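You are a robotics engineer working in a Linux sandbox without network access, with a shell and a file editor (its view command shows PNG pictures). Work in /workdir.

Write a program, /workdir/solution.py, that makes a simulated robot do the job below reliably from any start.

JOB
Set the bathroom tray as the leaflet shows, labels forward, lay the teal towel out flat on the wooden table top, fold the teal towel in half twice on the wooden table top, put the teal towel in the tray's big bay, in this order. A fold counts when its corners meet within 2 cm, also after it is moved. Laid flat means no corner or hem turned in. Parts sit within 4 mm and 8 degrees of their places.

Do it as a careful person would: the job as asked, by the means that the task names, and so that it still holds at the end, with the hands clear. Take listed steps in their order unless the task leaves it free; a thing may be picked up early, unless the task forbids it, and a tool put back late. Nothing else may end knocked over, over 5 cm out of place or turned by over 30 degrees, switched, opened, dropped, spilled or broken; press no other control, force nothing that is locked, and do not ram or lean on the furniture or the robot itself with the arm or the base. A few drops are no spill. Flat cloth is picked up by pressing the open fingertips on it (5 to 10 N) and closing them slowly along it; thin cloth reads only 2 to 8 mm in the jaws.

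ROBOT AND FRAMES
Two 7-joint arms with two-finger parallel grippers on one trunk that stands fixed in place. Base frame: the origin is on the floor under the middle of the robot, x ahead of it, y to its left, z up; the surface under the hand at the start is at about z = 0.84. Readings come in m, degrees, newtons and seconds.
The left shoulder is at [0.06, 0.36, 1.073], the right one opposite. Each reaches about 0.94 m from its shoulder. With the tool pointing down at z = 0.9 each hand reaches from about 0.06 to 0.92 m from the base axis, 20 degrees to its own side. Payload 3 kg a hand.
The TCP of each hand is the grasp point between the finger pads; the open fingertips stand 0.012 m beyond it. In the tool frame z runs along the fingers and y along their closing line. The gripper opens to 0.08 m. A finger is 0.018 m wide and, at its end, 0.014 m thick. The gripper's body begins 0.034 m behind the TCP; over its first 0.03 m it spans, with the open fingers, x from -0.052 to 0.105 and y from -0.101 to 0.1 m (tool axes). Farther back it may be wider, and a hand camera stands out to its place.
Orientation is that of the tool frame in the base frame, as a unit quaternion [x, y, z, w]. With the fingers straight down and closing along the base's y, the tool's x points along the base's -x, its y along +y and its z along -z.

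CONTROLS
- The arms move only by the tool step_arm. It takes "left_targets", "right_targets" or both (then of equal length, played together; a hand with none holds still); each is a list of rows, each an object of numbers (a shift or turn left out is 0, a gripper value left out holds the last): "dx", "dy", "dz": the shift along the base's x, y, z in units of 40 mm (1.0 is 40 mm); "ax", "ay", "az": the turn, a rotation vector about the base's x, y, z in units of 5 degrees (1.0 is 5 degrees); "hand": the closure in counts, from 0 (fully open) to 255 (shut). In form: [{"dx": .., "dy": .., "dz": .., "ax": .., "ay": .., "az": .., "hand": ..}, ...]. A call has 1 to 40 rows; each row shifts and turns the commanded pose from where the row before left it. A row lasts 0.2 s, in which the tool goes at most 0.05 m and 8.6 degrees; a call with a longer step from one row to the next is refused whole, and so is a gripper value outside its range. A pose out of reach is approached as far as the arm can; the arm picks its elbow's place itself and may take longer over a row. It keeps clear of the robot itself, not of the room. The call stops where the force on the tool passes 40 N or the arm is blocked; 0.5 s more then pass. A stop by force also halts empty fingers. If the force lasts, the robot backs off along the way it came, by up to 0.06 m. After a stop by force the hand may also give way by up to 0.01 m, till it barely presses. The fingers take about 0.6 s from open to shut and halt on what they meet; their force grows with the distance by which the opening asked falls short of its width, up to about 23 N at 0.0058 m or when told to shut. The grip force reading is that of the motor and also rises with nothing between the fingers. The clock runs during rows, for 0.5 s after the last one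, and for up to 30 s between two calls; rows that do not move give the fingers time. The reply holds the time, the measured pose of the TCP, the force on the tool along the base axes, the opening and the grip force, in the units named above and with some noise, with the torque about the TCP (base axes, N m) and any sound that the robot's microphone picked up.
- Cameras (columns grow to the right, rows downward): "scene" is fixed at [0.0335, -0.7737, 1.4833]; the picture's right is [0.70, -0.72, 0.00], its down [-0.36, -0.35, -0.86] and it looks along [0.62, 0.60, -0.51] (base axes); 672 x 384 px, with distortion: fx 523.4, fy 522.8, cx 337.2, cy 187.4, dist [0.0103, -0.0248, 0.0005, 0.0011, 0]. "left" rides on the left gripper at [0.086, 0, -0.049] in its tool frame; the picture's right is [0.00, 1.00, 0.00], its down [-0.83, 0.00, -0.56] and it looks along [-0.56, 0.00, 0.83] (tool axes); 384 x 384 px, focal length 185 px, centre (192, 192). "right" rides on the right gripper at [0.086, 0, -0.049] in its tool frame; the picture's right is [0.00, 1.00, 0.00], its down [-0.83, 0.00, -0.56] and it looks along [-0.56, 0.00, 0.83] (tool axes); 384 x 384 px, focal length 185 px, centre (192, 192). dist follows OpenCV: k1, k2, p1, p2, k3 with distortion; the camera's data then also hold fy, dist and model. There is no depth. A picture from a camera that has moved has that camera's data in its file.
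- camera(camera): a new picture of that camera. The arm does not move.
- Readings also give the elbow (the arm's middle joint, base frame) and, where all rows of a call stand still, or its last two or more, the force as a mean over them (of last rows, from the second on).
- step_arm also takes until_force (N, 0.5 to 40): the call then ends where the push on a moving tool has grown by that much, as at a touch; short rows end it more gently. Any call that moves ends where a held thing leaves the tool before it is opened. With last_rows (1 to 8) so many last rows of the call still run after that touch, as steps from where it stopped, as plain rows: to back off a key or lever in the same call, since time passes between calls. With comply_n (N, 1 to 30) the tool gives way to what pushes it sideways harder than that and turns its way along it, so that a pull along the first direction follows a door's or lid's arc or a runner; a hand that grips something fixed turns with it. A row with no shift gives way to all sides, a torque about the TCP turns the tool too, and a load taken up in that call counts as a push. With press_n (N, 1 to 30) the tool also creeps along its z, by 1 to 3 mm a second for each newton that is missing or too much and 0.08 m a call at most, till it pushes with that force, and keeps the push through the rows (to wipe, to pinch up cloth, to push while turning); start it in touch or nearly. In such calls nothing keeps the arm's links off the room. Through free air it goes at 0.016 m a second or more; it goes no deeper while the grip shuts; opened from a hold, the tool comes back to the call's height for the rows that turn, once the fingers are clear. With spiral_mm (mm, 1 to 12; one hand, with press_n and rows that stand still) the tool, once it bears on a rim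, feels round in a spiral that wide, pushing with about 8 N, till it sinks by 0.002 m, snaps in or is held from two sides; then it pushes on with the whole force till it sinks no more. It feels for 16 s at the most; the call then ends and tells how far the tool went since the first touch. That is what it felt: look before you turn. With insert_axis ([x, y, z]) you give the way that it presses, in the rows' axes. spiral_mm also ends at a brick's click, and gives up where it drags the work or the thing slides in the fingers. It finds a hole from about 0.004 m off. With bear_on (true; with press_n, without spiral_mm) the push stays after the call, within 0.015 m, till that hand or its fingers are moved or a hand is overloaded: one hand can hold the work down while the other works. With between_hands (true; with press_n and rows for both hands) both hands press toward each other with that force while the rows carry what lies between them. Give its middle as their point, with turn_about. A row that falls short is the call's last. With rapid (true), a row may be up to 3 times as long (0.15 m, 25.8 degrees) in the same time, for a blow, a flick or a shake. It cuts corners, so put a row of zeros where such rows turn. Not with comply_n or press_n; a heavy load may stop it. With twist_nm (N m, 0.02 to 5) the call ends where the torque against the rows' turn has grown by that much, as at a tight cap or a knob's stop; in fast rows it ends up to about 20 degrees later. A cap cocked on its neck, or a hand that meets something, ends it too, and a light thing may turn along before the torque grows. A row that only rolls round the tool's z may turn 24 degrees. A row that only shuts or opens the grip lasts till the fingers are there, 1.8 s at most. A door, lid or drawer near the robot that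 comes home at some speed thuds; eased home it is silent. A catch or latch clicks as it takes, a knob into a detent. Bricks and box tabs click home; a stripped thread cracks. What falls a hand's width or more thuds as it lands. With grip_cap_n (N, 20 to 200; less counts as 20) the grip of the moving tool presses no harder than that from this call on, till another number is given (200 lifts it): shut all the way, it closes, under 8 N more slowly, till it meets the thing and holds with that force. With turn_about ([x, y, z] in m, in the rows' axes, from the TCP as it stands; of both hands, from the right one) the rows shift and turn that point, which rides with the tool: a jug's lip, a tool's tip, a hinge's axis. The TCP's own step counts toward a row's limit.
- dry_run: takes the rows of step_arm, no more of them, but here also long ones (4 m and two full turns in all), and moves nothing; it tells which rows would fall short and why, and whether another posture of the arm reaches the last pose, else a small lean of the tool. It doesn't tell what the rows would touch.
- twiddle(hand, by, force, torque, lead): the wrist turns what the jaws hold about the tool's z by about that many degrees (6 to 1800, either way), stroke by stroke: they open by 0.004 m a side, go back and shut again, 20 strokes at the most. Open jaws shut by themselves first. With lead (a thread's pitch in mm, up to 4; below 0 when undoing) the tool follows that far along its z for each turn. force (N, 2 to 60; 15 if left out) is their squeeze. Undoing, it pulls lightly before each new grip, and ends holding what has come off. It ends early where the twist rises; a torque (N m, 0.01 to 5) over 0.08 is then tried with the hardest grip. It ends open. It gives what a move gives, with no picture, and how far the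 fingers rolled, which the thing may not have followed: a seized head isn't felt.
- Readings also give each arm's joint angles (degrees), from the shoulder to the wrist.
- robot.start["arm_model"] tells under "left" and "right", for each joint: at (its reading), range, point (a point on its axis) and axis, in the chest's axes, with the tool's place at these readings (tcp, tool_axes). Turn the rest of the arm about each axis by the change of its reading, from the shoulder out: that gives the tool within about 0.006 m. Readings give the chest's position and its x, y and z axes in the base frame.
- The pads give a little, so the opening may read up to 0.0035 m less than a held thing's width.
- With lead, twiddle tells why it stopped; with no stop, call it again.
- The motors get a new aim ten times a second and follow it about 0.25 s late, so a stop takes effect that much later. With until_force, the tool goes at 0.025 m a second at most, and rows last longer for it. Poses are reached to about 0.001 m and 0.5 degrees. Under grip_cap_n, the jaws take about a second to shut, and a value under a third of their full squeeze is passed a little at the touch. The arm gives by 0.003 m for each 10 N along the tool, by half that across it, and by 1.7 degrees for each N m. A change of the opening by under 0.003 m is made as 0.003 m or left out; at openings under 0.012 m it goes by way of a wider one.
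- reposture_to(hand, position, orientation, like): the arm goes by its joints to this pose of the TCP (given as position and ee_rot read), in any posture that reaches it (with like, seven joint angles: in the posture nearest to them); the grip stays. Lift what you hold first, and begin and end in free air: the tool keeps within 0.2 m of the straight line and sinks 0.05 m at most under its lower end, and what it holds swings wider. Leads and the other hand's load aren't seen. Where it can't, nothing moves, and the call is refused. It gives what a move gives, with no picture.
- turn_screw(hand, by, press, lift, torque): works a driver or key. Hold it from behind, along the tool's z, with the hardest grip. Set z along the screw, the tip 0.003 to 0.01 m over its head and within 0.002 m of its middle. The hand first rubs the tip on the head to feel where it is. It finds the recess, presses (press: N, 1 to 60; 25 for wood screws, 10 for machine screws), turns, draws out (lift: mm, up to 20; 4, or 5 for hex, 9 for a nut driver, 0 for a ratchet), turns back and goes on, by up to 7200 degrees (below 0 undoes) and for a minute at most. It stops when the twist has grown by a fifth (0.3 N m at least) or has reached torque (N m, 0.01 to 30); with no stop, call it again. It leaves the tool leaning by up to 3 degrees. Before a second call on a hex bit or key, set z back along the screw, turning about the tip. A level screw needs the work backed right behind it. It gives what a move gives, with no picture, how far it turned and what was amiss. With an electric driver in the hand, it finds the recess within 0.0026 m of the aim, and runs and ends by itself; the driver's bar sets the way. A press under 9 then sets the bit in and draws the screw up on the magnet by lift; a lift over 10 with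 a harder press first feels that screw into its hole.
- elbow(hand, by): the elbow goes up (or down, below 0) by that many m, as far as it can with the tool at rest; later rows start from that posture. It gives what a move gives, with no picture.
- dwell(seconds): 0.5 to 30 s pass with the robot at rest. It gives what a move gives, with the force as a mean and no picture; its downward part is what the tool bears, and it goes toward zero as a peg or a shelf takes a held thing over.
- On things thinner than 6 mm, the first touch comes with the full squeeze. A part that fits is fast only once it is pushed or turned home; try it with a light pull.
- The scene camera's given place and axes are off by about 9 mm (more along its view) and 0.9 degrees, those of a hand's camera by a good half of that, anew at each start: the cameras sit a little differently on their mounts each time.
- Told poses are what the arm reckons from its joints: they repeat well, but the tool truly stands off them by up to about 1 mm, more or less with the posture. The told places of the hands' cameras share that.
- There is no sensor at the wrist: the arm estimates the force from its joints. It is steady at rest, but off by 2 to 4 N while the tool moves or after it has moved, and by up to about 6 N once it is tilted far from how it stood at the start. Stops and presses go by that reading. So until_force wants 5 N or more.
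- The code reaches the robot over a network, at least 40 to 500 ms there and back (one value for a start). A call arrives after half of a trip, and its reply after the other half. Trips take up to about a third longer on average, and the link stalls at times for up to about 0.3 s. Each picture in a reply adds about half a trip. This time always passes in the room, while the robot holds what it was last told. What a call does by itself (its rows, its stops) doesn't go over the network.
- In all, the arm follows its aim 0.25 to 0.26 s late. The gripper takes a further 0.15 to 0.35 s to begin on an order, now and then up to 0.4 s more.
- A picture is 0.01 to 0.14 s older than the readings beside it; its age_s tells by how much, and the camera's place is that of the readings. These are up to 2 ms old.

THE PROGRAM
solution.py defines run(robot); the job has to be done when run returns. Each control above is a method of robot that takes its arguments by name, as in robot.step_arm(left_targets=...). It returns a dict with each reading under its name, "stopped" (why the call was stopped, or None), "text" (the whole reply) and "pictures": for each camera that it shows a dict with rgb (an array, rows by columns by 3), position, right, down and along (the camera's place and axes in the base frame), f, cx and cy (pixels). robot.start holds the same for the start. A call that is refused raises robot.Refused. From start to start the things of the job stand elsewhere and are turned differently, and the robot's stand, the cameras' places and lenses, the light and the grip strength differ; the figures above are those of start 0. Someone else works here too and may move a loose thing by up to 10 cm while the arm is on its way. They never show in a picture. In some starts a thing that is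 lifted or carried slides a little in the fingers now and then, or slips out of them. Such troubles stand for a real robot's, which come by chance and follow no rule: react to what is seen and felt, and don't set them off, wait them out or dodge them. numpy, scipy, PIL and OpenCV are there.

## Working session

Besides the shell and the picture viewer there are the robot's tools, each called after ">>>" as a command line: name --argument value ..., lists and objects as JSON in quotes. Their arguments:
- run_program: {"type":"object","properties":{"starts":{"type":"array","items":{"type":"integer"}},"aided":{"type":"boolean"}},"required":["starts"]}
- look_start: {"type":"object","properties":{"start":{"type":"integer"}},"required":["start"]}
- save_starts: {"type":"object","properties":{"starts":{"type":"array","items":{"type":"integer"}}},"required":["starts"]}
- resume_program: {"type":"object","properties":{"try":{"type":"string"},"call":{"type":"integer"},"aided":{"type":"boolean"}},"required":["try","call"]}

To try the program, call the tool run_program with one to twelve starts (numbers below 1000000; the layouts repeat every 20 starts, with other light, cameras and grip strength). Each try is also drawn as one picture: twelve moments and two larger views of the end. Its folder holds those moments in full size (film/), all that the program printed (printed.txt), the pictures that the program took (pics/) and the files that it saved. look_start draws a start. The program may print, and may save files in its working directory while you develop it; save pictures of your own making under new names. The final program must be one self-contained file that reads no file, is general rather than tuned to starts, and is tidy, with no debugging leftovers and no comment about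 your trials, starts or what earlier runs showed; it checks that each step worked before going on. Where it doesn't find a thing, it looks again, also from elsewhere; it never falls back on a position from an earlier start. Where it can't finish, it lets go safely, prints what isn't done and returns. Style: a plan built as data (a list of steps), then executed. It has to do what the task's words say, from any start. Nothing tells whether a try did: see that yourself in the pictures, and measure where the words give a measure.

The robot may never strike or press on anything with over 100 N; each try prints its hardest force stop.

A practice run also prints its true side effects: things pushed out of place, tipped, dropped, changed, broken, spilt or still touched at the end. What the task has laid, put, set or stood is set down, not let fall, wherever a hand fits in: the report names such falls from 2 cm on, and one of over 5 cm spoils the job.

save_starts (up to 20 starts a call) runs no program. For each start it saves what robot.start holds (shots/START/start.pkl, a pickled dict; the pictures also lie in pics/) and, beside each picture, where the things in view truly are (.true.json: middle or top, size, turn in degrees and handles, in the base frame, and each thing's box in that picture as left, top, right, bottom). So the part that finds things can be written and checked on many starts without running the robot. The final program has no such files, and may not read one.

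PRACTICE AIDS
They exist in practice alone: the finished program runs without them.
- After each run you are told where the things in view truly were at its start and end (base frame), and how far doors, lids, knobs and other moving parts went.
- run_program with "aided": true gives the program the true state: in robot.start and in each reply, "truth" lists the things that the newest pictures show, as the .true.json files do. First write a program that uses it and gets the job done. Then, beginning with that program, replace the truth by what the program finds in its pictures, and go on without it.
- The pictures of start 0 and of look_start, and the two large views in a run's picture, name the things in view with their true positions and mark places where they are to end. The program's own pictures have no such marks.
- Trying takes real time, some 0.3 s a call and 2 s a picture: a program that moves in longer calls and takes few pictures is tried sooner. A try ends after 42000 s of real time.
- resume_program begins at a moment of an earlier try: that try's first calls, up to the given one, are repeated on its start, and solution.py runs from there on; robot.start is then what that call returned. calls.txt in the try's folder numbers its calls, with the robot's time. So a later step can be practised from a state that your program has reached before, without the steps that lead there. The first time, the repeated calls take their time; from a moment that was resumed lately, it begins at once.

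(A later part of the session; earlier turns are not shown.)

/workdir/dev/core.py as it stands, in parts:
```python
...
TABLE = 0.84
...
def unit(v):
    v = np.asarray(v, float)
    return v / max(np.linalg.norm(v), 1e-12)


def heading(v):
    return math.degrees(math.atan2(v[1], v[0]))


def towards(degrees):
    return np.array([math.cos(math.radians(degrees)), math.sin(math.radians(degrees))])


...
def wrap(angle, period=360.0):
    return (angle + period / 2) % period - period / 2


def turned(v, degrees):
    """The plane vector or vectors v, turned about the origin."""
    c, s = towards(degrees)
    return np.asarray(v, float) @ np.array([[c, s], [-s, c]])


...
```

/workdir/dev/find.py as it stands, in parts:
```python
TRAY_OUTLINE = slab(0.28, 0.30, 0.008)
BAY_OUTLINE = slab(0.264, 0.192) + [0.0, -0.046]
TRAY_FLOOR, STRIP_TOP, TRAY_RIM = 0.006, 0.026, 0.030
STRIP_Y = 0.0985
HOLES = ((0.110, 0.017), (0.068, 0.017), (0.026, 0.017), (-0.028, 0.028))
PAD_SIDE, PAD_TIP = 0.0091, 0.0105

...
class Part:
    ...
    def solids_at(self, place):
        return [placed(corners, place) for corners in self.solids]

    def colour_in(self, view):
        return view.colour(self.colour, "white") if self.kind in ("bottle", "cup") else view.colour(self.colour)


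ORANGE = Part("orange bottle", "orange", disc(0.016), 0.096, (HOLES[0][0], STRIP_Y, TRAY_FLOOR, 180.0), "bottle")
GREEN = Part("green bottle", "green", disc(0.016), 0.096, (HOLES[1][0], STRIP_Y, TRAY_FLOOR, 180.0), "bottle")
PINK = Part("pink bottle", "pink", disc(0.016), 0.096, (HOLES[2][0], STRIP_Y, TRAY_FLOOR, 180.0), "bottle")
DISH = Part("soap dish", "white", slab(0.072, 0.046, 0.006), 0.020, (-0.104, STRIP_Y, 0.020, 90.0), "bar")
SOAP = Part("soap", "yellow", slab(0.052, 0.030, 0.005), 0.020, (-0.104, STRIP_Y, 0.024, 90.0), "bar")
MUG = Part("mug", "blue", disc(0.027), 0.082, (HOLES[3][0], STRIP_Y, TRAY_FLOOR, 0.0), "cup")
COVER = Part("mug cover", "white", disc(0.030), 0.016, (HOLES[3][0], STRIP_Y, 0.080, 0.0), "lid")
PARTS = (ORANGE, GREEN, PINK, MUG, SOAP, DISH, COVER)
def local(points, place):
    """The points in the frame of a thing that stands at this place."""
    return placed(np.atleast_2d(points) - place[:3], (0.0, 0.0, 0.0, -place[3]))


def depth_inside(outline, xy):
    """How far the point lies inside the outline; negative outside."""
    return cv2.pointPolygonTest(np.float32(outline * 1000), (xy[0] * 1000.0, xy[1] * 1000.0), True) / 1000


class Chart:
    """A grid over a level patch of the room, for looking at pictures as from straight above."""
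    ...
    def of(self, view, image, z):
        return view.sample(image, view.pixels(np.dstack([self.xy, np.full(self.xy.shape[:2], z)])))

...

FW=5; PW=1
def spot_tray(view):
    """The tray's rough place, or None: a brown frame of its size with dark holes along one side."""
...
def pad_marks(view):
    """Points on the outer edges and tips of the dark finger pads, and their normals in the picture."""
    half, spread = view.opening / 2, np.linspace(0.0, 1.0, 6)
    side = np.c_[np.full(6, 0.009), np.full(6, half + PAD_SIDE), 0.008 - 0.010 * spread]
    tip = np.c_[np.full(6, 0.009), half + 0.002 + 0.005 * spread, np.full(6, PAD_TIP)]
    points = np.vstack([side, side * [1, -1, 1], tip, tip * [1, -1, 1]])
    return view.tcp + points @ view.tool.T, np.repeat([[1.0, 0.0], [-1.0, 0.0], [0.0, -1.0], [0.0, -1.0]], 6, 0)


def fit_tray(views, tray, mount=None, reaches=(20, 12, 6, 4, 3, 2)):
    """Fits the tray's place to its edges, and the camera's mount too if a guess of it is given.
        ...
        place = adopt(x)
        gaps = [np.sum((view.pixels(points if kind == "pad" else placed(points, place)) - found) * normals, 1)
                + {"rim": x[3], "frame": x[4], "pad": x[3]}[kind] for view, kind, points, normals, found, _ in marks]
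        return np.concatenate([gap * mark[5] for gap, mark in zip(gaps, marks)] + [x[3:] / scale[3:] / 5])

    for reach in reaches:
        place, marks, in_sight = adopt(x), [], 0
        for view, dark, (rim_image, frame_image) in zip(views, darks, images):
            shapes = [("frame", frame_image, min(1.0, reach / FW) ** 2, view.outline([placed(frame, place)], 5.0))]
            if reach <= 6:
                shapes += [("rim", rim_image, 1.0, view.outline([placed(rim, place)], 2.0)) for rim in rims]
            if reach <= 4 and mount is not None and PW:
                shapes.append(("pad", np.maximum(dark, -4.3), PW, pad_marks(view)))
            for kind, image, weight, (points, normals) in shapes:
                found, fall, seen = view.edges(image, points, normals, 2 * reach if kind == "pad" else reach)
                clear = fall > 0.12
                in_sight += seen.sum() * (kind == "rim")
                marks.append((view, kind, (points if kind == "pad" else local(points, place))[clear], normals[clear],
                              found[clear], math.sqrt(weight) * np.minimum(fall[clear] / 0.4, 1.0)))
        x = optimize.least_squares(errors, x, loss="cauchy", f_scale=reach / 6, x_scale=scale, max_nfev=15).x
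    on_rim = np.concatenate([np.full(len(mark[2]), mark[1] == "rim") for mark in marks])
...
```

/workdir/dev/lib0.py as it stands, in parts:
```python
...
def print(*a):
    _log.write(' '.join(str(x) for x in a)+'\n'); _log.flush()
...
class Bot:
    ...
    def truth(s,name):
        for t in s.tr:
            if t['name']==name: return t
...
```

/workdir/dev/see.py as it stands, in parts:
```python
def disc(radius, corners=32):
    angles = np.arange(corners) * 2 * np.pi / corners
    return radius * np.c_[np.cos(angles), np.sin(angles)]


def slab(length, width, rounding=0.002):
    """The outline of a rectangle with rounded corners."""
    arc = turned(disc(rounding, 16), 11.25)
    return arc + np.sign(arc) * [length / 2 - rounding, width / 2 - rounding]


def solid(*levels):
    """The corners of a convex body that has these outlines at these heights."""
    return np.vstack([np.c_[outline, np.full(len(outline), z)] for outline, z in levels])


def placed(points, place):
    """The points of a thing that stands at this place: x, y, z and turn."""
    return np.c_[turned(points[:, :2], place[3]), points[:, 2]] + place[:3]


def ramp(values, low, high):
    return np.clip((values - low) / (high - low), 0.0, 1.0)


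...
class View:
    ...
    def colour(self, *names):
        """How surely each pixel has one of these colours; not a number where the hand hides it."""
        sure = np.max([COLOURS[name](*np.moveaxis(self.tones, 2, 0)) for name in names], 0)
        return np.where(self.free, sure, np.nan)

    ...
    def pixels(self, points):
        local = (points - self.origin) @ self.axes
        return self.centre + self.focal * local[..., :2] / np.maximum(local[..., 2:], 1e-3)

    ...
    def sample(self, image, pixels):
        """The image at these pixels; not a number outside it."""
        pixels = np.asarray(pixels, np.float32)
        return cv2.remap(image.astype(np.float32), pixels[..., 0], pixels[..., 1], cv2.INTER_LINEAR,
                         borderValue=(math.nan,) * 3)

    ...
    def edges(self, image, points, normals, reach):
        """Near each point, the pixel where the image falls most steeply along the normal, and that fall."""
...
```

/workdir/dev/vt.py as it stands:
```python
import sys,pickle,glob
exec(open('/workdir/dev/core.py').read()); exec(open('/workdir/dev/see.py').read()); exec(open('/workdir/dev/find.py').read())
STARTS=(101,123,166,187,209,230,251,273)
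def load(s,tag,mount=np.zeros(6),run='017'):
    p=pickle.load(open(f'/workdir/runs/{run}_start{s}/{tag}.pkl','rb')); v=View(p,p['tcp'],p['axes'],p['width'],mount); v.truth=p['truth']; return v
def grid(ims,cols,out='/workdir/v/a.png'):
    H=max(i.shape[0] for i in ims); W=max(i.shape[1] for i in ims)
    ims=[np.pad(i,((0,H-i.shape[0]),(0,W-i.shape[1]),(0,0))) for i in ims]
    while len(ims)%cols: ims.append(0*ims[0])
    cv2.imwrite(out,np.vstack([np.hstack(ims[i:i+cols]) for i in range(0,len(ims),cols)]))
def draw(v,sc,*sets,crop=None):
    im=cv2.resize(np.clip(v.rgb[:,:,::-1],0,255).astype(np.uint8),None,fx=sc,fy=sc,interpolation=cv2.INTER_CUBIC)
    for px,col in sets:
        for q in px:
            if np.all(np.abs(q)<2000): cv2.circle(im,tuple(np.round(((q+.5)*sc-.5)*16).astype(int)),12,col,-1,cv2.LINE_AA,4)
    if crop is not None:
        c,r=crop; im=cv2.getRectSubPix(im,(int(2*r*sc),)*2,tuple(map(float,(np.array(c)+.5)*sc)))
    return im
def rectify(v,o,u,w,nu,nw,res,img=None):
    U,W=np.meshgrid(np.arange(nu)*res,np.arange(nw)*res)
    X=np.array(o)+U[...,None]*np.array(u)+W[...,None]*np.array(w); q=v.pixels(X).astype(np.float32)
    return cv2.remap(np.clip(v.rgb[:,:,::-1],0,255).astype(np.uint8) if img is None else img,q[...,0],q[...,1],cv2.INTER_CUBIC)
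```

```bash
cd /workdir && python3 - <<'E'
s=open('dev/find.py').read()
s=s.replace("FW=5; PW=1\n","").replace("reach / FW","reach / 14").replace(" and PW:",":").replace("-4.3), PW,","-4.3), 1.0,")
s=s.replace('''        return view.colour(self.colour, "white") if self.kind in ("bottle", "cup") else view.colour(self.colour)
''','''        """How surely each pixel shows this part, with its label or its inside."""
        own = view.colour(self.colour)
        if self.kind == "bottle":
            return np.maximum(own, view.colour("label"))
        if self.kind == "cup":
            blobs = cv2.morphologyEx(np.uint8(own > 0.4), cv2.MORPH_CLOSE, np.ones((5, 5)))
            for blob in cv2.findContours(blobs, cv2.RETR_EXTERNAL, cv2.CHAIN_APPROX_SIMPLE)[0]:
                cv2.fillConvexPoly(blobs, cv2.convexHull(blob), 1)
            return np.maximum(own, cv2.erode(blobs, np.ones((3, 3))))
        return own
''')
s+='''

def spot_part(views, part, chart, base, hidden):
    """The part's rough place on the chart and how well it matches there, from 0 to 1.

    For each view, hidden marks the pixels that other things take up."""
    size = np.abs(part.outline).max() + 0.02
    size -= size % chart.cell
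    stencil = Chart((-size, -size), (size + 1e-4, size + 1e-4), chart.cell)
    top = disc(0.011) if part.kind == "bottle" else part.outline
    levels = [(top, 1.0), (part.outline, 0.75), (part.outline, 0.4)] if part.height > 0.05 else [(top, 1.0)]
    images = [[np.where(mask, np.nan, image) for image in (view.colour(part.colour), part.colour_in(view))]
              for view, mask in zip(views, hidden)]

    def layer(which, share):
        seen = np.array([chart.of(view, image[which], base + share * part.height) for view, image in zip(views, images)])
        return (np.nansum(seen, 0) + 0.003) / (np.isfinite(seen).sum(0) + 0.01)

    def mean_over(image, mask):
        return cv2.filter2D(np.float32(image), -1, np.float32(mask / mask.sum()))

    layers = [layer(int(part.kind == "cup" or share < 0.7), share) for _, share in levels]
    scores = []
    for turn in range(0, 180, 10) if part.kind == "bar" else [0]:
        match = np.mean([mean_over(image, stencil.mask(turned(outline, turn)))
                         for image, (outline, _) in zip(layers, levels)], 0)
        if len(levels) == 1:
            inside = stencil.mask(turned(top, turn))
            match -= mean_over(layers[0], ndimage.binary_dilation(inside, iterations=round(0.008 / chart.cell)) & ~inside)
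        scores.append((match.max(), *chart.place(np.unravel_index(match.argmax(), match.shape)), base, turn))
    return np.array(max(scores)[1:]), max(scores)[0]


def fit_part(views, part, place, hidden, reaches=(5, 3, 2)):
    """Fits the part's place to its silhouette. Returns it and the share of the silhouette that was met."""
    images = [np.where(mask, np.nan, part.colour_in(view)) for view, mask in zip(views, hidden)]
    x, scale = np.r_[place[0], place[1], place[3], 0.0], np.array([0.001, 0.001, 1.0, 0.3])
    first, lowest = x.copy(), 0.3 * part.height if part.height > 0.05 else -1.0

    def errors(x):
        gaps = [weight * (np.sum((view.pixels(placed(points, (x[0], x[1], place[2], x[2]))) - found) * normals, 1) + x[3])
                for view, points, normals, found, weight in marks]
        return np.concatenate(gaps + [(x - first) / scale / 20])

    for reach in reaches:
        place, marks, in_sight = np.array([x[0], x[1], place[2], x[2]]), [], 0
        for view, image in zip(views, images):
            points, normals = view.outline(part.solids_at(place), 2.0)
            found, fall, seen = view.edges(image, points, normals, reach)
            seen &= points[:, 2] - place[2] > lowest
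            clear = seen & (fall > 0.2)
            in_sight += seen.sum()
            marks.append((view, local(points, place)[clear], normals[clear], found[clear], np.minimum(fall[clear] / 0.6, 1.0)))
        x = optimize.least_squares(errors, x, loss="cauchy", f_scale=reach / 4, x_scale=scale, max_nfev=15).x
    return np.array([x[0], x[1], place[2], x[2]]), np.sum(np.abs(errors(x)[:-4]) < 1.2) / max(in_sight, 20)


def label_heading(views, part, place, hidden):
    """The way that the bottle's label faces, and how much of the label was seen, from 0 to 1."""
    angles = np.arange(0.0, 360.0, 2.0)
    outward = np.array([towards(a) for a in angles])
    wall = np.array([np.c_[place[:2] + 0.016 * outward, np.full(len(angles), place[2] + z)]
                     for z in np.linspace(LABEL_BAND[0], LABEL_BAND[1], 12)])
    votes = np.zeros(len(angles))
    for view, mask in zip(views, hidden):
        sight = view.origin - wall
        facing = np.sum(sight[..., :2] * outward, 2) / np.sum(sight ** 2, 2)
        paper = view.sample(np.where(mask, np.nan, view.colour("label") - view.colour(part.colour)), view.pixels(wall))
        votes += np.nansum(paper * np.maximum(facing - 0.3, 0.0), 0)
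    covered = np.clip(LABEL_ARC / 2 - np.abs(wrap(angles[:, None] - angles)), -1.0, 1.0)
    match = covered @ votes
    best = angles[match >= match.max() - 1e-3 * np.abs(votes).sum()]
    return heading(sum(towards(a) for a in best)), np.maximum(votes, 0.0).sum() / max(np.abs(votes).sum(), 1e-6)
'''
s=s.replace("PAD_SIDE, PAD_TIP","LABEL_BAND, LABEL_ARC = (0.032, 0.062), 140.0\nPAD_SIDE, PAD_TIP",1)
open('dev/find.py','w').write(s)
s=open('dev/see.py').read()
s=s.replace('''    "teal":''','''    "label": lambda red, blue, light: ramp(blue, -0.02, 0.12) * ramp(abs(red + 0.05), 0.25, 0.12) * ramp(light, -1.9, -1.4),
    "teal":''')
open('dev/see.py','w').write(s)
E
cat > /tmp/t9.py <<'E'
exec(open('/workdir/dev/vt.py').read())
import time
np.set_printoptions(precision=1,suppress=True,linewidth=200,floatmode='fixed',sign=' ')
NM=dict(zip(PARTS,['shampoo refill','shower gel refill','body lotion refill','tooth mug','lemon soap','china soap dish','mug cover']))
HV=dict(zip(PARTS,['H2','H1','H0','H6','H5','H4','H7']))
def err(part,p,t):
    return np.r_[(p[:2]-t['centre'][:2])*1e3,wrap(p[3]-t['yaw'],180) if part.kind=='bar' else 0]
R={p:[] for p in PARTS}; ims=[]
for s in STARTS:
    M={}
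    for h,tags in (('right',['R1','R2']),('left',['L0','L1','L2'])):
        V=[load(s,t) for t in tags]; tray,M[h],q=fit_tray(V,spot_tray(V[0]),np.zeros(6))
    tr=load(s,'R3').truth; t0=time.time()
    chart=Chart(tray[:2]+[-.2,-.4],tray[:2]+[.25,.16],.002); W={}
    hid=lambda V,part: [v.mask(*[c for o,p in W.items() if o is not part and np.linalg.norm(p[:2]-v.origin[:2])<np.linalg.norm(W.get(part,np.full(4,9))[:2]-v.origin[:2]) for c in o.solids_at(p)]) for v in V]
    Q={}
    for part in PARTS:
        p,sc=spot_part(V,part,chart,TABLE+.003,hid(V,part)); W[part]=p; Q[part]=(err(part,p,tr[NM[part]]),sc)
    for part in PARTS:
        p=W[part]; p[2]=TABLE+TRAY_FLOOR*(depth_inside(TRAY_OUTLINE,local(p[:3],tray)[0])>0); t=tr[NM[part]]
        p,q=fit_part(V,part,p,hid(V,part)); W[part]=p
        hv=[load(s,HV[part],M['left' if part.kind=='bottle' else 'right'])]
        p2,q2=fit_part(hv,part,p,hid(hv,part),(8,5,3,2)); lab=[0,0,0,0]
        if part.kind=='bottle':
            a,f=label_heading(V,part,p,hid(V,part)); a2,f2=label_heading(hv,part,p2,hid(hv,part)); lab=[wrap(a-t['yaw']+90),f*10,wrap(a2-t['yaw']+90),f2*10]
        R[part].append(np.r_[Q[part][0],Q[part][1]*10,err(part,p,t),q*10,err(part,p2,t),q2*10,lab])
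    print(s,'%.1fs'%(time.time()-t0),end=' ')
print()
for part in PARTS: print(part.name); print(np.array(R[part])[:,:16 if part.kind=='bottle' else 12])
E
python3 /tmp/t9.py
```

```text
101 1.4s 123 1.4s 166 1.4s 187 1.4s 209 1.5s 230 1.5s 251 1.4s 273 1.4s 
orange bottle
[[-6.9 13.1  0.0  6.3 -0.9  2.6  0.0  8.3  1.7 -0.3  0.0  8.9 -5.0  0.0 -1.0 10.0]
 [-4.1 13.9  0.0  5.5  0.5  2.6  0.0  7.7  1.5 -2.7  0.0  7.7 19.0  0.0 16.0 10.0]
 [-2.4  3.8  0.0  6.7 -0.8  1.7  0.0  5.4 -1.2 -1.3  0.0  5.5  2.0  3.8  2.0 10.0]
 [-2.8  3.9  0.0  6.5 -4.2  3.4  0.0  4.0 -0.9 -0.5  0.0  3.9 -6.0  4.8  0.0 10.0]
 [-8.8  7.2  0.0  6.9 -2.6  2.5  0.0  8.4 -0.4 -1.8  0.0  7.5 23.0  0.0 12.0 10.0]
 [-1.7  6.9  0.0  4.8 -0.2  0.2  0.0  6.8  2.1 -3.8  0.0  8.3 -1.0  0.3  1.0 10.0]
 [-4.0  1.6  0.0  6.1 -2.6 -2.0  0.0  6.2 -5.2 -2.9  0.0  5.9 -4.0  4.5 -3.0 10.0]
 [-4.9  5.9  0.0  6.0 -0.1  0.7  0.0  8.9 -1.1  0.9  0.0  8.2  0.0  9.4 -1.0 10.0]]
green bottle
[[-1.9  2.1  0.0  8.7 -0.4  2.3  0.0  8.3  1.1 -0.4  0.0  8.1  6.0  1.5 -1.0  9.8]
 [ 0.9  0.9  0.0  8.7  0.8  1.9  0.0  8.6  3.3  1.9  0.0  8.6  0.0  0.4 -3.0 10.0]
 [-0.4  0.8  0.0  8.8 -0.1  1.8  0.0  8.9 -1.5  2.6  0.0  9.8  1.0  8.6  2.0 10.0]
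 [-0.8  2.9  0.0  8.8 -0.4  2.2  0.0  8.4  0.9  1.8  0.0  9.8 -3.0  0.0  1.0 10.0]
 [-2.8  1.2  0.0  7.9 -2.2  0.8  0.0  9.3 -3.4  2.3  0.0  9.8 -3.0  8.0 -4.0 10.0]
 [-0.7 -2.1  0.0  7.4 -0.5 -0.9  0.0  8.2 -1.8 -3.0  0.0  7.5 -4.0  7.6  1.0 10.0]
 [-4.0  5.6  0.0  6.9 -0.9 -0.4  0.0  7.8  1.1 -1.2  0.0  9.8 -1.0  5.6 -2.0 10.0]
 [ 1.1  0.9  0.0  8.8 -0.4  0.5  0.0  9.1 -0.8  0.5  0.0  9.8  1.0  9.0  2.0 10.0]]
pink bottle
[[-1.9  2.1  0.0  9.0 -0.1  1.9  0.0  9.6  0.8  2.5  0.0  8.8 -1.0  3.1  1.0 10.0]
 [-0.1  0.9  0.0  9.2  0.9  1.1  0.0 10.0 -0.1 -0.1  0.0  9.8  8.0  5.1 -2.0 10.0]
 [-0.4  9.8  0.0  8.5  2.7  2.6  0.0  8.1  2.5  0.2  0.0  8.0 26.0  0.1  1.0 10.0]
 [-1.8  7.9  0.0  8.4  1.0  1.3  0.0  6.4 -0.2  1.5  0.0  8.2  7.0  9.6  1.0 10.0]
 [-6.8  9.2  0.0  6.7 -3.6  2.8  0.0  6.7 -2.2 -0.9  0.0  7.5  0.0 10.0 -4.0 10.0]
 [-0.7 -0.1  0.0  8.5  1.0 -0.4  0.0  8.8  0.8 -1.0  0.0  9.6  1.0  2.6  0.0 10.0]
 [-1.0  0.6  0.0  9.1 -1.2 -0.5  0.0 10.0 -2.5 -0.7  0.0 10.0  7.0  6.9 -2.0 10.0]
 [-0.9  0.9  0.0  7.7  0.6 -0.1  0.0  9.7 -0.5 -0.6  0.0 10.0 12.0  4.3  3.0 10.0]]
mug
[[-0.9  1.1  0.0  9.2 -0.1  2.6  0.0  8.6 -0.6  1.0  0.0  7.2]
 [ 1.9  0.9  0.0  9.7  0.9  1.1  0.0  9.1 -0.3  0.6  0.0  7.6]
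 [-0.4 -0.2  0.0  9.4 -0.3  0.4  0.0  8.8 -0.5  0.2  0.0  6.7]
 [ 0.2 -0.1  0.0  9.5 -0.8  1.6  0.0  7.5 -1.5 -0.3  0.0  7.3]
 [ 0.2  3.2  0.0  3.9 -2.1  0.7  0.0  7.0 -0.5  0.0  0.0  7.9]
 [-0.7 -1.1  0.0  9.2 -0.5 -0.9  0.0  8.0  0.5  1.1  0.0  8.0]
 [-1.0 -0.4  0.0  9.4 -0.6 -0.1  0.0  9.1  0.6  1.1  0.0  8.7]
 [ 1.1 -0.1  0.0  9.4  0.3 -0.2  0.0  8.2  0.4  0.0  0.0  8.1]]
soap
[[ 0.1  4.1  2.0  8.4  0.2  2.4  0.0  9.9 -0.3  2.4 -0.6  7.5]
 [ 0.9  1.9  2.0  8.6  0.6  1.0  0.3  9.7 -0.3  1.2 -1.0  8.8]
 [ 1.6  9.8 -5.0  7.4  0.8  2.7  0.9  9.9 -0.1  1.9 -1.3  9.0]
 [-0.8  2.9  2.0  8.4 -0.9  1.6  0.1  9.9 -2.0  0.6  0.1  8.3]
 [-0.8 10.2 -2.0  6.4 -1.9  2.1  1.0  9.6  0.9 -0.8  0.1  8.5]
 [ 1.3  4.9 -5.0  7.3  0.2 -2.7  0.9  9.1  1.4  0.4  0.4  8.3]
 [ 0.0  0.6  3.0  8.2 -0.6 -0.0  0.1 10.0  1.3  1.6 -0.4  8.0]
 [ 2.1 -0.1 -2.0  8.3  0.6 -0.6 -0.3 10.0 -0.1 -0.6 -1.2  9.5]]
soap dish
[[ 0.1  3.1  0.0  8.5  1.1  0.4  0.8  8.8  3.5 -0.9 -0.5  7.8]
 [ 0.9  0.9  0.0  8.3  1.0 -0.2 -0.4  8.8  4.4 -0.8 -0.3  7.9]
 [ 0.6  2.8  0.0  8.8  0.6  0.6 -0.2  8.9  3.6 -0.2 -0.5  7.7]
 [-0.8  1.9  0.0  8.0  0.5  0.5 -0.1  8.2  3.9 -0.6 -0.5  7.6]
 [-1.8  2.2  0.0  7.0 -1.1 -0.1 -0.5  9.5  4.3 -1.0 -0.4  7.9]
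 [-0.7 -0.1  0.0  8.4  0.2 -1.9  0.4  9.4  5.0  0.3 -0.4  7.8]
 [-1.0  0.6  0.0  8.5 -0.3 -1.9  0.4  8.7  5.6 -0.0 -0.2  7.8]
 [ 1.1  0.9 -3.0  8.6  1.4 -1.7  0.1  9.0  4.9 -0.4 -0.6  7.2]]
mug cover
[[ 0.1  1.1  0.0  8.1 -0.1  1.6  0.0  9.9 -0.9  2.6  0.0  7.0]
 [ 0.9 -0.1  0.0  8.1  1.4  0.5  0.0  9.9 -0.1  2.4  0.0  7.9]
 [ 0.6  0.8  0.0  9.1  0.8  0.5  0.0  9.5 -0.1  1.6  0.0  7.9]
 [-0.8 -0.1  0.0  7.8 -0.4  0.1  0.0  9.5 -1.4  0.4  0.0  7.8]
 [-1.8  0.2  0.0  7.6 -1.6 -0.2  0.0  9.4 -0.7  1.7  0.0  7.3]
 [-0.7 -2.1  0.0  8.4  0.0 -1.7  0.0  8.2  0.5  1.0  0.0  7.0]
 [-1.0  1.6  0.0  8.2 -1.6 -5.1  0.0  6.9  0.2  0.8  0.0  9.5]
 [ 1.1  2.9  0.0  8.3  1.3 -1.9  0.0  8.1  0.6  0.1  0.0  6.8]]
```

```bash
cd /workdir && cat > /tmp/t10.py <<'E'
exec(open('/workdir/dev/vt.py').read())
NM=dict(zip(PARTS,['shampoo refill','shower gel refill','body lotion refill','tooth mug','lemon soap','china soap dish','mug cover']))
HV=dict(zip(PARTS,['H2','H1','H0','H6','H5','H4','H7']))
M=pickle.load(open('/tmp/M2.pkl','rb')); ims=[]; ims2=[]
for s,part in ((251,ORANGE),(230,ORANGE),(187,ORANGE),(209,GREEN),(251,DISH),(101,COVER)):
    v=load(s,HV[part],M[s,'left' if part.kind=='bottle' else 'right'][0]); t=v.truth[NM[part]]
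    p=np.r_[t['centre'][:2],t['foot_top_z'][0],t['yaw']]; P,N=v.outline(part.solids_at(p),3); c=v.pixels(np.array(t['centre']))
    ims.append(draw(v,3,(v.pixels(P),(255,0,0)),crop=(c,48))); v.rgb=np.nan_to_num(part.colour_in(v))[...,None]*[255,255,255]; ims2.append(draw(v,3,(v.pixels(P),(0,0,255)),crop=(c,48)))
grid(ims+ims2,6)
E
python3 /tmp/t10.py
```

```text
(no output)
```

View /workdir/v/a.png

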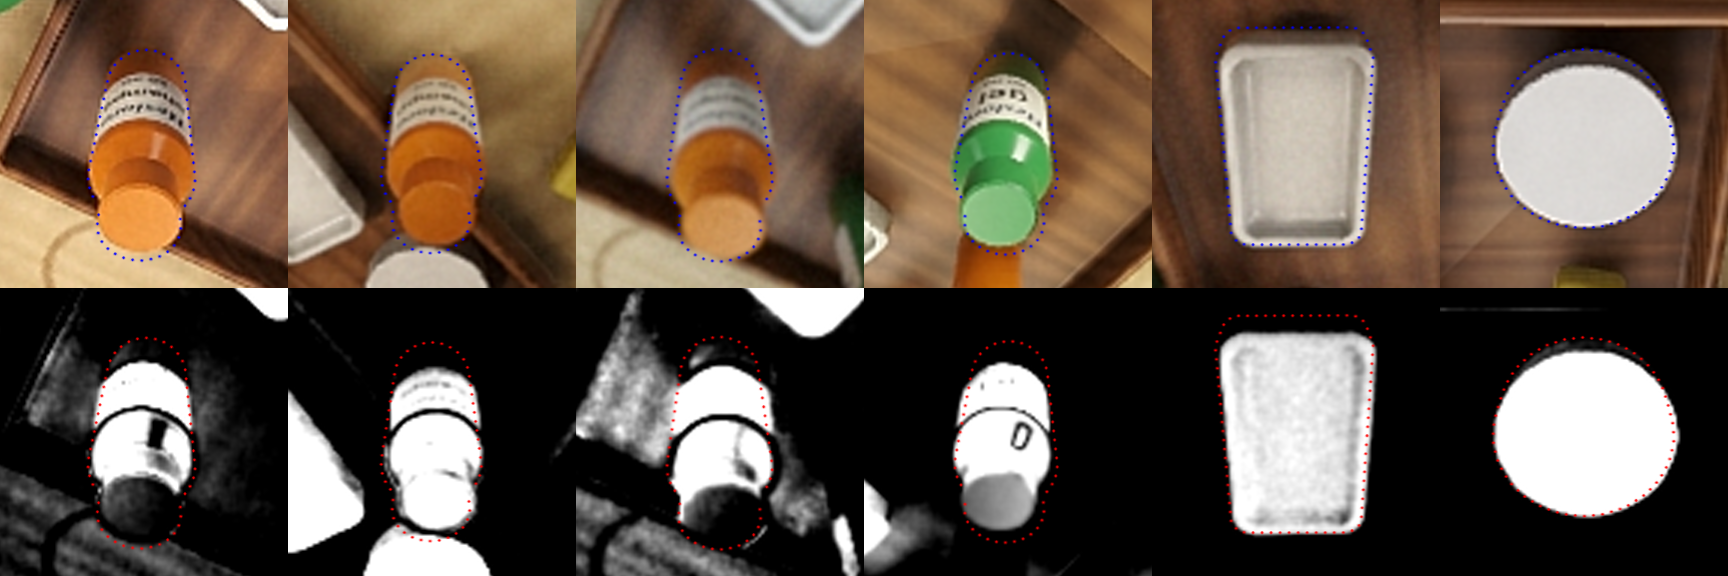

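```bash
cd /workdir && cat > /tmp/t11.py <<'E'
exec(open('/workdir/dev/vt.py').read())
np.set_printoptions(precision=1,suppress=True,linewidth=200,floatmode='fixed',sign=' ')
NM=dict(zip(PARTS,['shampoo refill','shower gel refill','body lotion refill','tooth mug','lemon soap','china soap dish','mug cover']))
HV=dict(zip(PARTS,['H2','H1','H0','H6','H5','H4','H7']))
M=pickle.load(open('/tmp/M2.pkl','rb'))
def slopes(v):
    im=cv2.GaussianBlur(np.sqrt(v.rgb),(0,0),.6); im[~v.free]=np.nan
    return [cv2.Sobel(im,-1,*k,scale=1/8) for k in ((1,0),(0,1))]
def ring(v,o,z,p,facing=False):
    P,N=v.outline([placed(solid((o,z)),p)],2.5)
    if facing: k=np.sum((P-p[:3])[:,:2]*unit(v.origin[:2]-p[:2]),1)>0.006; return P[k],N[k]
    return P,N
def marks(v,part,p,G):
    if part.kind=='bottle':
        rc,zt,zs,zl0,zl1,rb,zc=G
        P,N=v.outline([placed(s,p) for s in (solid((disc(rb),0),(disc(rb),zs),(disc(rc),zc)),solid((disc(rc),zc),(disc(rc),zt)))],2.5); k=(P[:,2]-p[2]>.025)&(P[:,2]-p[2]<zt-.001)
        L=[(P[k],N[k]),ring(v,disc(rc),zt,p),ring(v,disc(rb),zl0,p,True),ring(v,disc(rb),zl1,p,True)]
    elif part.kind=='cup':
        ro,ri,zt=G; P,N=v.outline([placed(solid((disc(ro),0),(disc(ro),zt)),p)],2.5); k=P[:,2]-p[2]>.025; L=[(P[k],N[k]),ring(v,disc(ri),zt,p)]
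    elif part.kind=='lid': L=[ring(v,disc(G[0]),G[1],p)]
    else: L=[ring(v,slab(*G[:3]),G[3],p)]
    return np.vstack([l[0] for l in L]),np.vstack([l[1] for l in L])
def score(v,S,P,N,D):
    px=v.pixels(P[None]+D[:,None]); g=v.sample(S[0],px)*N[:,:1]+v.sample(S[1],px)*N[:,1:]
    return np.nan_to_num(np.sqrt(np.linalg.norm(g,axis=2)+.05)).mean(1)
def fit(v,S,part,p,G,steps=(.001,.00025)):
    p=p.copy()
    for st in steps:
        g=np.arange(-5,6)*st; D=np.c_[np.repeat(g,11),np.tile(g,11),np.zeros(121)]; sc=score(v,S,*marks(v,part,p,G),D); p[:3]+=D[sc.argmax()]
    return p,sc.max()
GG={'bottle':[.011,.096,.072,.028,.066,.016,.080],MUG:[.027,.024,.082],COVER:[.03,.016],DISH:[.072,.046,.006,.02],SOAP:[.052,.03,.005,.02]}
for parts in ([ORANGE,GREEN,PINK],[MUG],[COVER],[DISH],[SOAP]):
    D=[]
    for part in parts:
      for s in STARTS:
        v=load(s,HV[part],M[s,'left' if part.kind=='bottle' else 'right'][0]); t=v.truth[NM[part]]; D.append([v,slopes(v),part,np.r_[t['centre'][:2],t['foot_top_z'][0],t['yaw']]])
    G=np.array(GG.get(parts[0],GG['bottle'])); P=[fit(*d,G)[0] for d in D]
    for it in range(2):
        for k in ([3,4,2,6,0,5] if len(G)==7 else range(len(G)-1)):
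            c=G[k]+np.arange(-4,5)*(.0007 if (len(G)==7 and k in(2,3,4,6) and it==0) else .0003)
            sc=[np.mean([fit(*d[:3],p,np.r_[G[:k],x,G[k+1:]],(.0002,))[1] for d,p in zip(D,P)]) for x in c]; G[k]=c[np.argmax(sc)]
        P=[fit(*d,G)[0] for d in D]
    E=np.array([(p-d[3])[:3]@np.c_[-d[0].tool[:,0],d[0].tool[:,1]]*1e3 for p,d in zip(P,D)])
    print(parts[0].name,G*1e3,'along,side',E.mean(0),E.std(0)); print(E.T)
E
time python3 /tmp/t11.py
```

```text
orange bottle [ 11.0  96.0  71.9  31.3  68.7  16.0  77.2] along,side [-1.4 -0.4] [ 1.0  1.1]
[[-0.3 -0.9 -0.5 -0.8 -0.4 -2.5 -2.6 -0.7 -0.1 -2.2 -2.1  0.2 -2.7 -3.2  0.0 -0.9 -2.6 -0.7 -0.9 -2.5 -2.4 -0.6 -2.4 -1.7]
 [-1.0 -1.5 -0.3  1.1  0.3  1.5  0.0 -0.4 -1.1 -2.1  0.5 -1.8 -1.4  0.5  1.4 -0.0 -1.3  0.3 -2.1 -0.5 -1.8  1.5  0.1 -0.2]]
mug [ 27.0  23.1  82.0] along,side [-0.2  0.7] [ 0.4  0.5]
[[-0.4 -0.2  0.5 -0.2 -0.2  0.0  0.2 -0.9]
 [ 0.9 -0.0  0.3  1.5  0.3  0.5  1.0  0.6]]
mug cover [ 30.0  16.0] along,side [-0.5  0.3] [ 0.5  0.6]
[[-0.2 -0.6  0.2 -0.5 -0.5 -1.0  0.0 -1.5]
 [ 1.0  0.4  0.0  1.5  0.5 -0.8  0.0  0.1]]
soap dish [ 71.4  45.7   7.5  20.0] along,side [-1.2  0.2] [ 0.7  0.4]
[[-1.3 -1.8 -2.1 -1.5 -0.9 -0.4  0.1 -1.8]
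 [ 0.3 -0.1  0.1 -0.0 -0.4  0.7  0.8  0.3]]
soap [ 49.9  28.2   6.2  20.0] along,side [-1.9  0.1] [ 0.8  0.9]
[[-2.0 -1.9 -0.4 -2.4 -1.9 -2.3 -1.3 -3.2]
 [ 1.1  0.4 -1.0  1.8 -0.6 -0.8 -0.3  0.4]]
real	0m13.386s
user	0m13.190s
sys	0m0.364s
```

```bash
cd /workdir && cat > /tmp/t12.py <<'E'
exec(open('/tmp/t11.py').read().split("GG=")[0])
GG={'bottle':[.011,.096,.072,.0313,.0687,.016,.0775],MUG:[.027,.0232,.082],COVER:[.03,.016],DISH:[.0714,.0457,.007,.02],SOAP:[.050,.0282,.006,.02]}
R={p:[] for p in PARTS}
for s in STARTS:
    V=[load(s,t) for t in ['L0','L1','L2','L3','H3']]; tray,m,q=fit_tray(V,M[s,'left'][1],M[s,'left'][0],(6,4,3,2)); tr=load(s,'R3').truth
    V+=[load(s,t,m) for t in ('H0','H1','H2')]; S=[slopes(v) for v in V]
    for part in PARTS:
        t=tr[NM[part]]; p0=np.r_[t['centre'][:2],t['foot_top_z'][0],t['yaw']]; p=p0.copy(); G=GG.get(part,GG['bottle'])
        for st in (.001,.0003):
            g=np.arange(-3,4)*st; D=np.array([(a,b,c) for a in g for b in g for c in g]); sc=0
            for v,Sv in zip(V,S):
                if np.all(np.abs(v.pixels(p[:3])-192)<170): sc=sc+score(v,Sv,*marks(v,part,p,G),D)
            p[:3]+=D[sc.argmax()]
        R[part].append((p-p0)[:3]*1e3)
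for p in PARTS: print(p.name,np.mean(R[p],0),np.std(R[p],0),np.array(R[p])[:,2])
E
time python3 /tmp/t12.py
```

```text
orange bottle [-0.3  0.1 -2.4] [ 0.8  1.1  0.5] [-2.3 -2.3 -2.3 -1.7 -2.4 -3.0 -3.3 -2.3]
green bottle [-0.1  0.4 -2.4] [ 0.8  1.2  0.7] [-1.9 -2.0 -2.3 -1.0 -2.3 -3.0 -3.6 -2.9]
pink bottle [-0.3  0.6 -2.4] [ 1.0  1.2  0.4] [-2.6 -2.3 -2.4 -1.4 -3.0 -2.3 -2.3 -2.6]
mug [-0.2  0.6 -1.3] [ 0.7  1.2  0.5] [-1.4 -0.7 -1.7 -0.6 -0.7 -1.6 -1.3 -2.0]
soap [ 0.3  1.0 -3.7] [ 0.6  1.4  0.3] [-3.9 -3.0 -3.9 -3.3 -3.9 -3.9 -3.9 -3.9]
soap dish [-0.1  0.5 -1.5] [ 0.9  1.1  0.7] [-1.7 -0.4 -2.3 -0.3 -1.7 -1.6 -2.0 -1.7]
mug cover [-0.2  0.3 -1.5] [ 0.9  1.3  0.6] [-2.0 -1.6 -1.9  0.0 -1.3 -1.6 -2.0 -1.7]
real	0m9.895s
user	0m14.657s
sys	0m0.156s
```

```bash
cd /workdir && sed -i 's/= 0.006, 0.026, 0.030/= 0.006, 0.0275, 0.030/; s/0.0091, 0.0105/0.0091, 0.0092/; s/0.008 - 0.010 \* spread/0.007 - 0.010 * spread/' dev/find.py && cat > /tmp/t13.py <<'E'
exec(open('/workdir/dev/vt.py').read())
M=pickle.load(open('/tmp/M2.pkl','rb')); A={t:[] for t in ('L0','L1','L2','R1')}
for s in STARTS:
  for h,tags in (('right',['R1','R2']),('left',['L0','L1','L2','L3','H3'])):
    V=[load(s,t) for t in tags]; tray,m,q=fit_tray(V,M[s,h][1],M[s,h][0],(6,4,3,2)); M[s,h]=(m,tray)
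    for t,v in zip(tags,V):
        if t in A:
            o=placed(np.array([[-0.04,0.16,STRIP_TOP]]),tray)[0]; A[t].append(rectify(v,o,np.r_[turned([0,-1],tray[3]),0],np.r_[turned([-1,0],tray[3]),0],480,440,.00025).astype(float))
pickle.dump(M,open('/tmp/M2.pkl','wb')); ims=[]
for t in A:
    im=np.clip(np.mean(A[t],0)*1.6,0,255).astype(np.uint8)
    for k in range(0,480,40): im[:8,k]=255; im[-8:,k]=255
    for k in range(0,440,40): im[k,:8]=255; im[k,-8:]=255
    ims.append(im)
    g=np.mean(A[t],0)[...,1]; px=np.abs(np.gradient(g[:,170:320].mean(1))); py=np.abs(np.gradient(g[200:310].mean(0)))
    pk=lambda p: [i for i in range(3,len(p)-3) if p[i]==p[i-3:i+4].max() and p[i]>.7]
    print(t,'x',['%.1f'%(-40-i*.25) for i in pk(px)],'y',['%.1f'%(160-i*.25) for i in pk(py)])
grid(ims,4)
E
python3 /tmp/t13.py
```

```text
L0 x ['-51.2', '-55.2', '-69.8', '-72.5', '-78.8', '-126.0', '-128.5', '-132.5', '-135.0', '-137.2', '-140.0', '-142.5', '-144.5', '-147.0'] y ['146.0', '143.0', '139.0', '136.5', '133.8', '124.5', '111.0', '105.2', '92.2', '83.8', '70.8', '61.8', '55.0', '52.5', '49.8']
L1 x ['-51.5', '-55.8', '-71.2', '-72.8', '-74.5', '-79.2', '-81.0', '-86.0', '-128.8', '-133.5', '-135.2', '-137.0', '-139.5', '-141.5', '-145.8'] y ['150.5', '148.8', '146.2', '144.2', '137.8', '135.8', '133.0', '126.8', '122.5', '109.8', '83.2', '69.8', '61.2', '59.5', '52.5', '48.2', '41.2']
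L2 x ['-52.2', '-55.5', '-71.0', '-72.5', '-79.5', '-125.5', '-128.0', '-130.2', '-133.5', '-135.8', '-138.0', '-140.2', '-142.5'] y ['150.5', '148.2', '145.5', '144.2', '137.5', '135.8', '128.8', '124.2', '111.0', '104.5', '91.2', '85.5', '78.8', '72.0', '68.0', '64.5', '62.5', '60.8', '58.8', '54.8', '52.5', '46.2']
R1 x ['-51.2', '-55.2', '-70.8', '-72.5', '-79.2', '-81.0', '-126.8', '-128.2', '-133.2', '-135.0', '-137.2', '-140.8', '-145.0', '-149.0'] y ['151.0', '148.5', '146.5', '144.2', '138.8', '135.2', '132.0', '121.2', '108.0', '91.0', '81.5', '74.5', '68.0', '61.2', '55.0', '52.2', '49.2', '45.8', '43.2']
```

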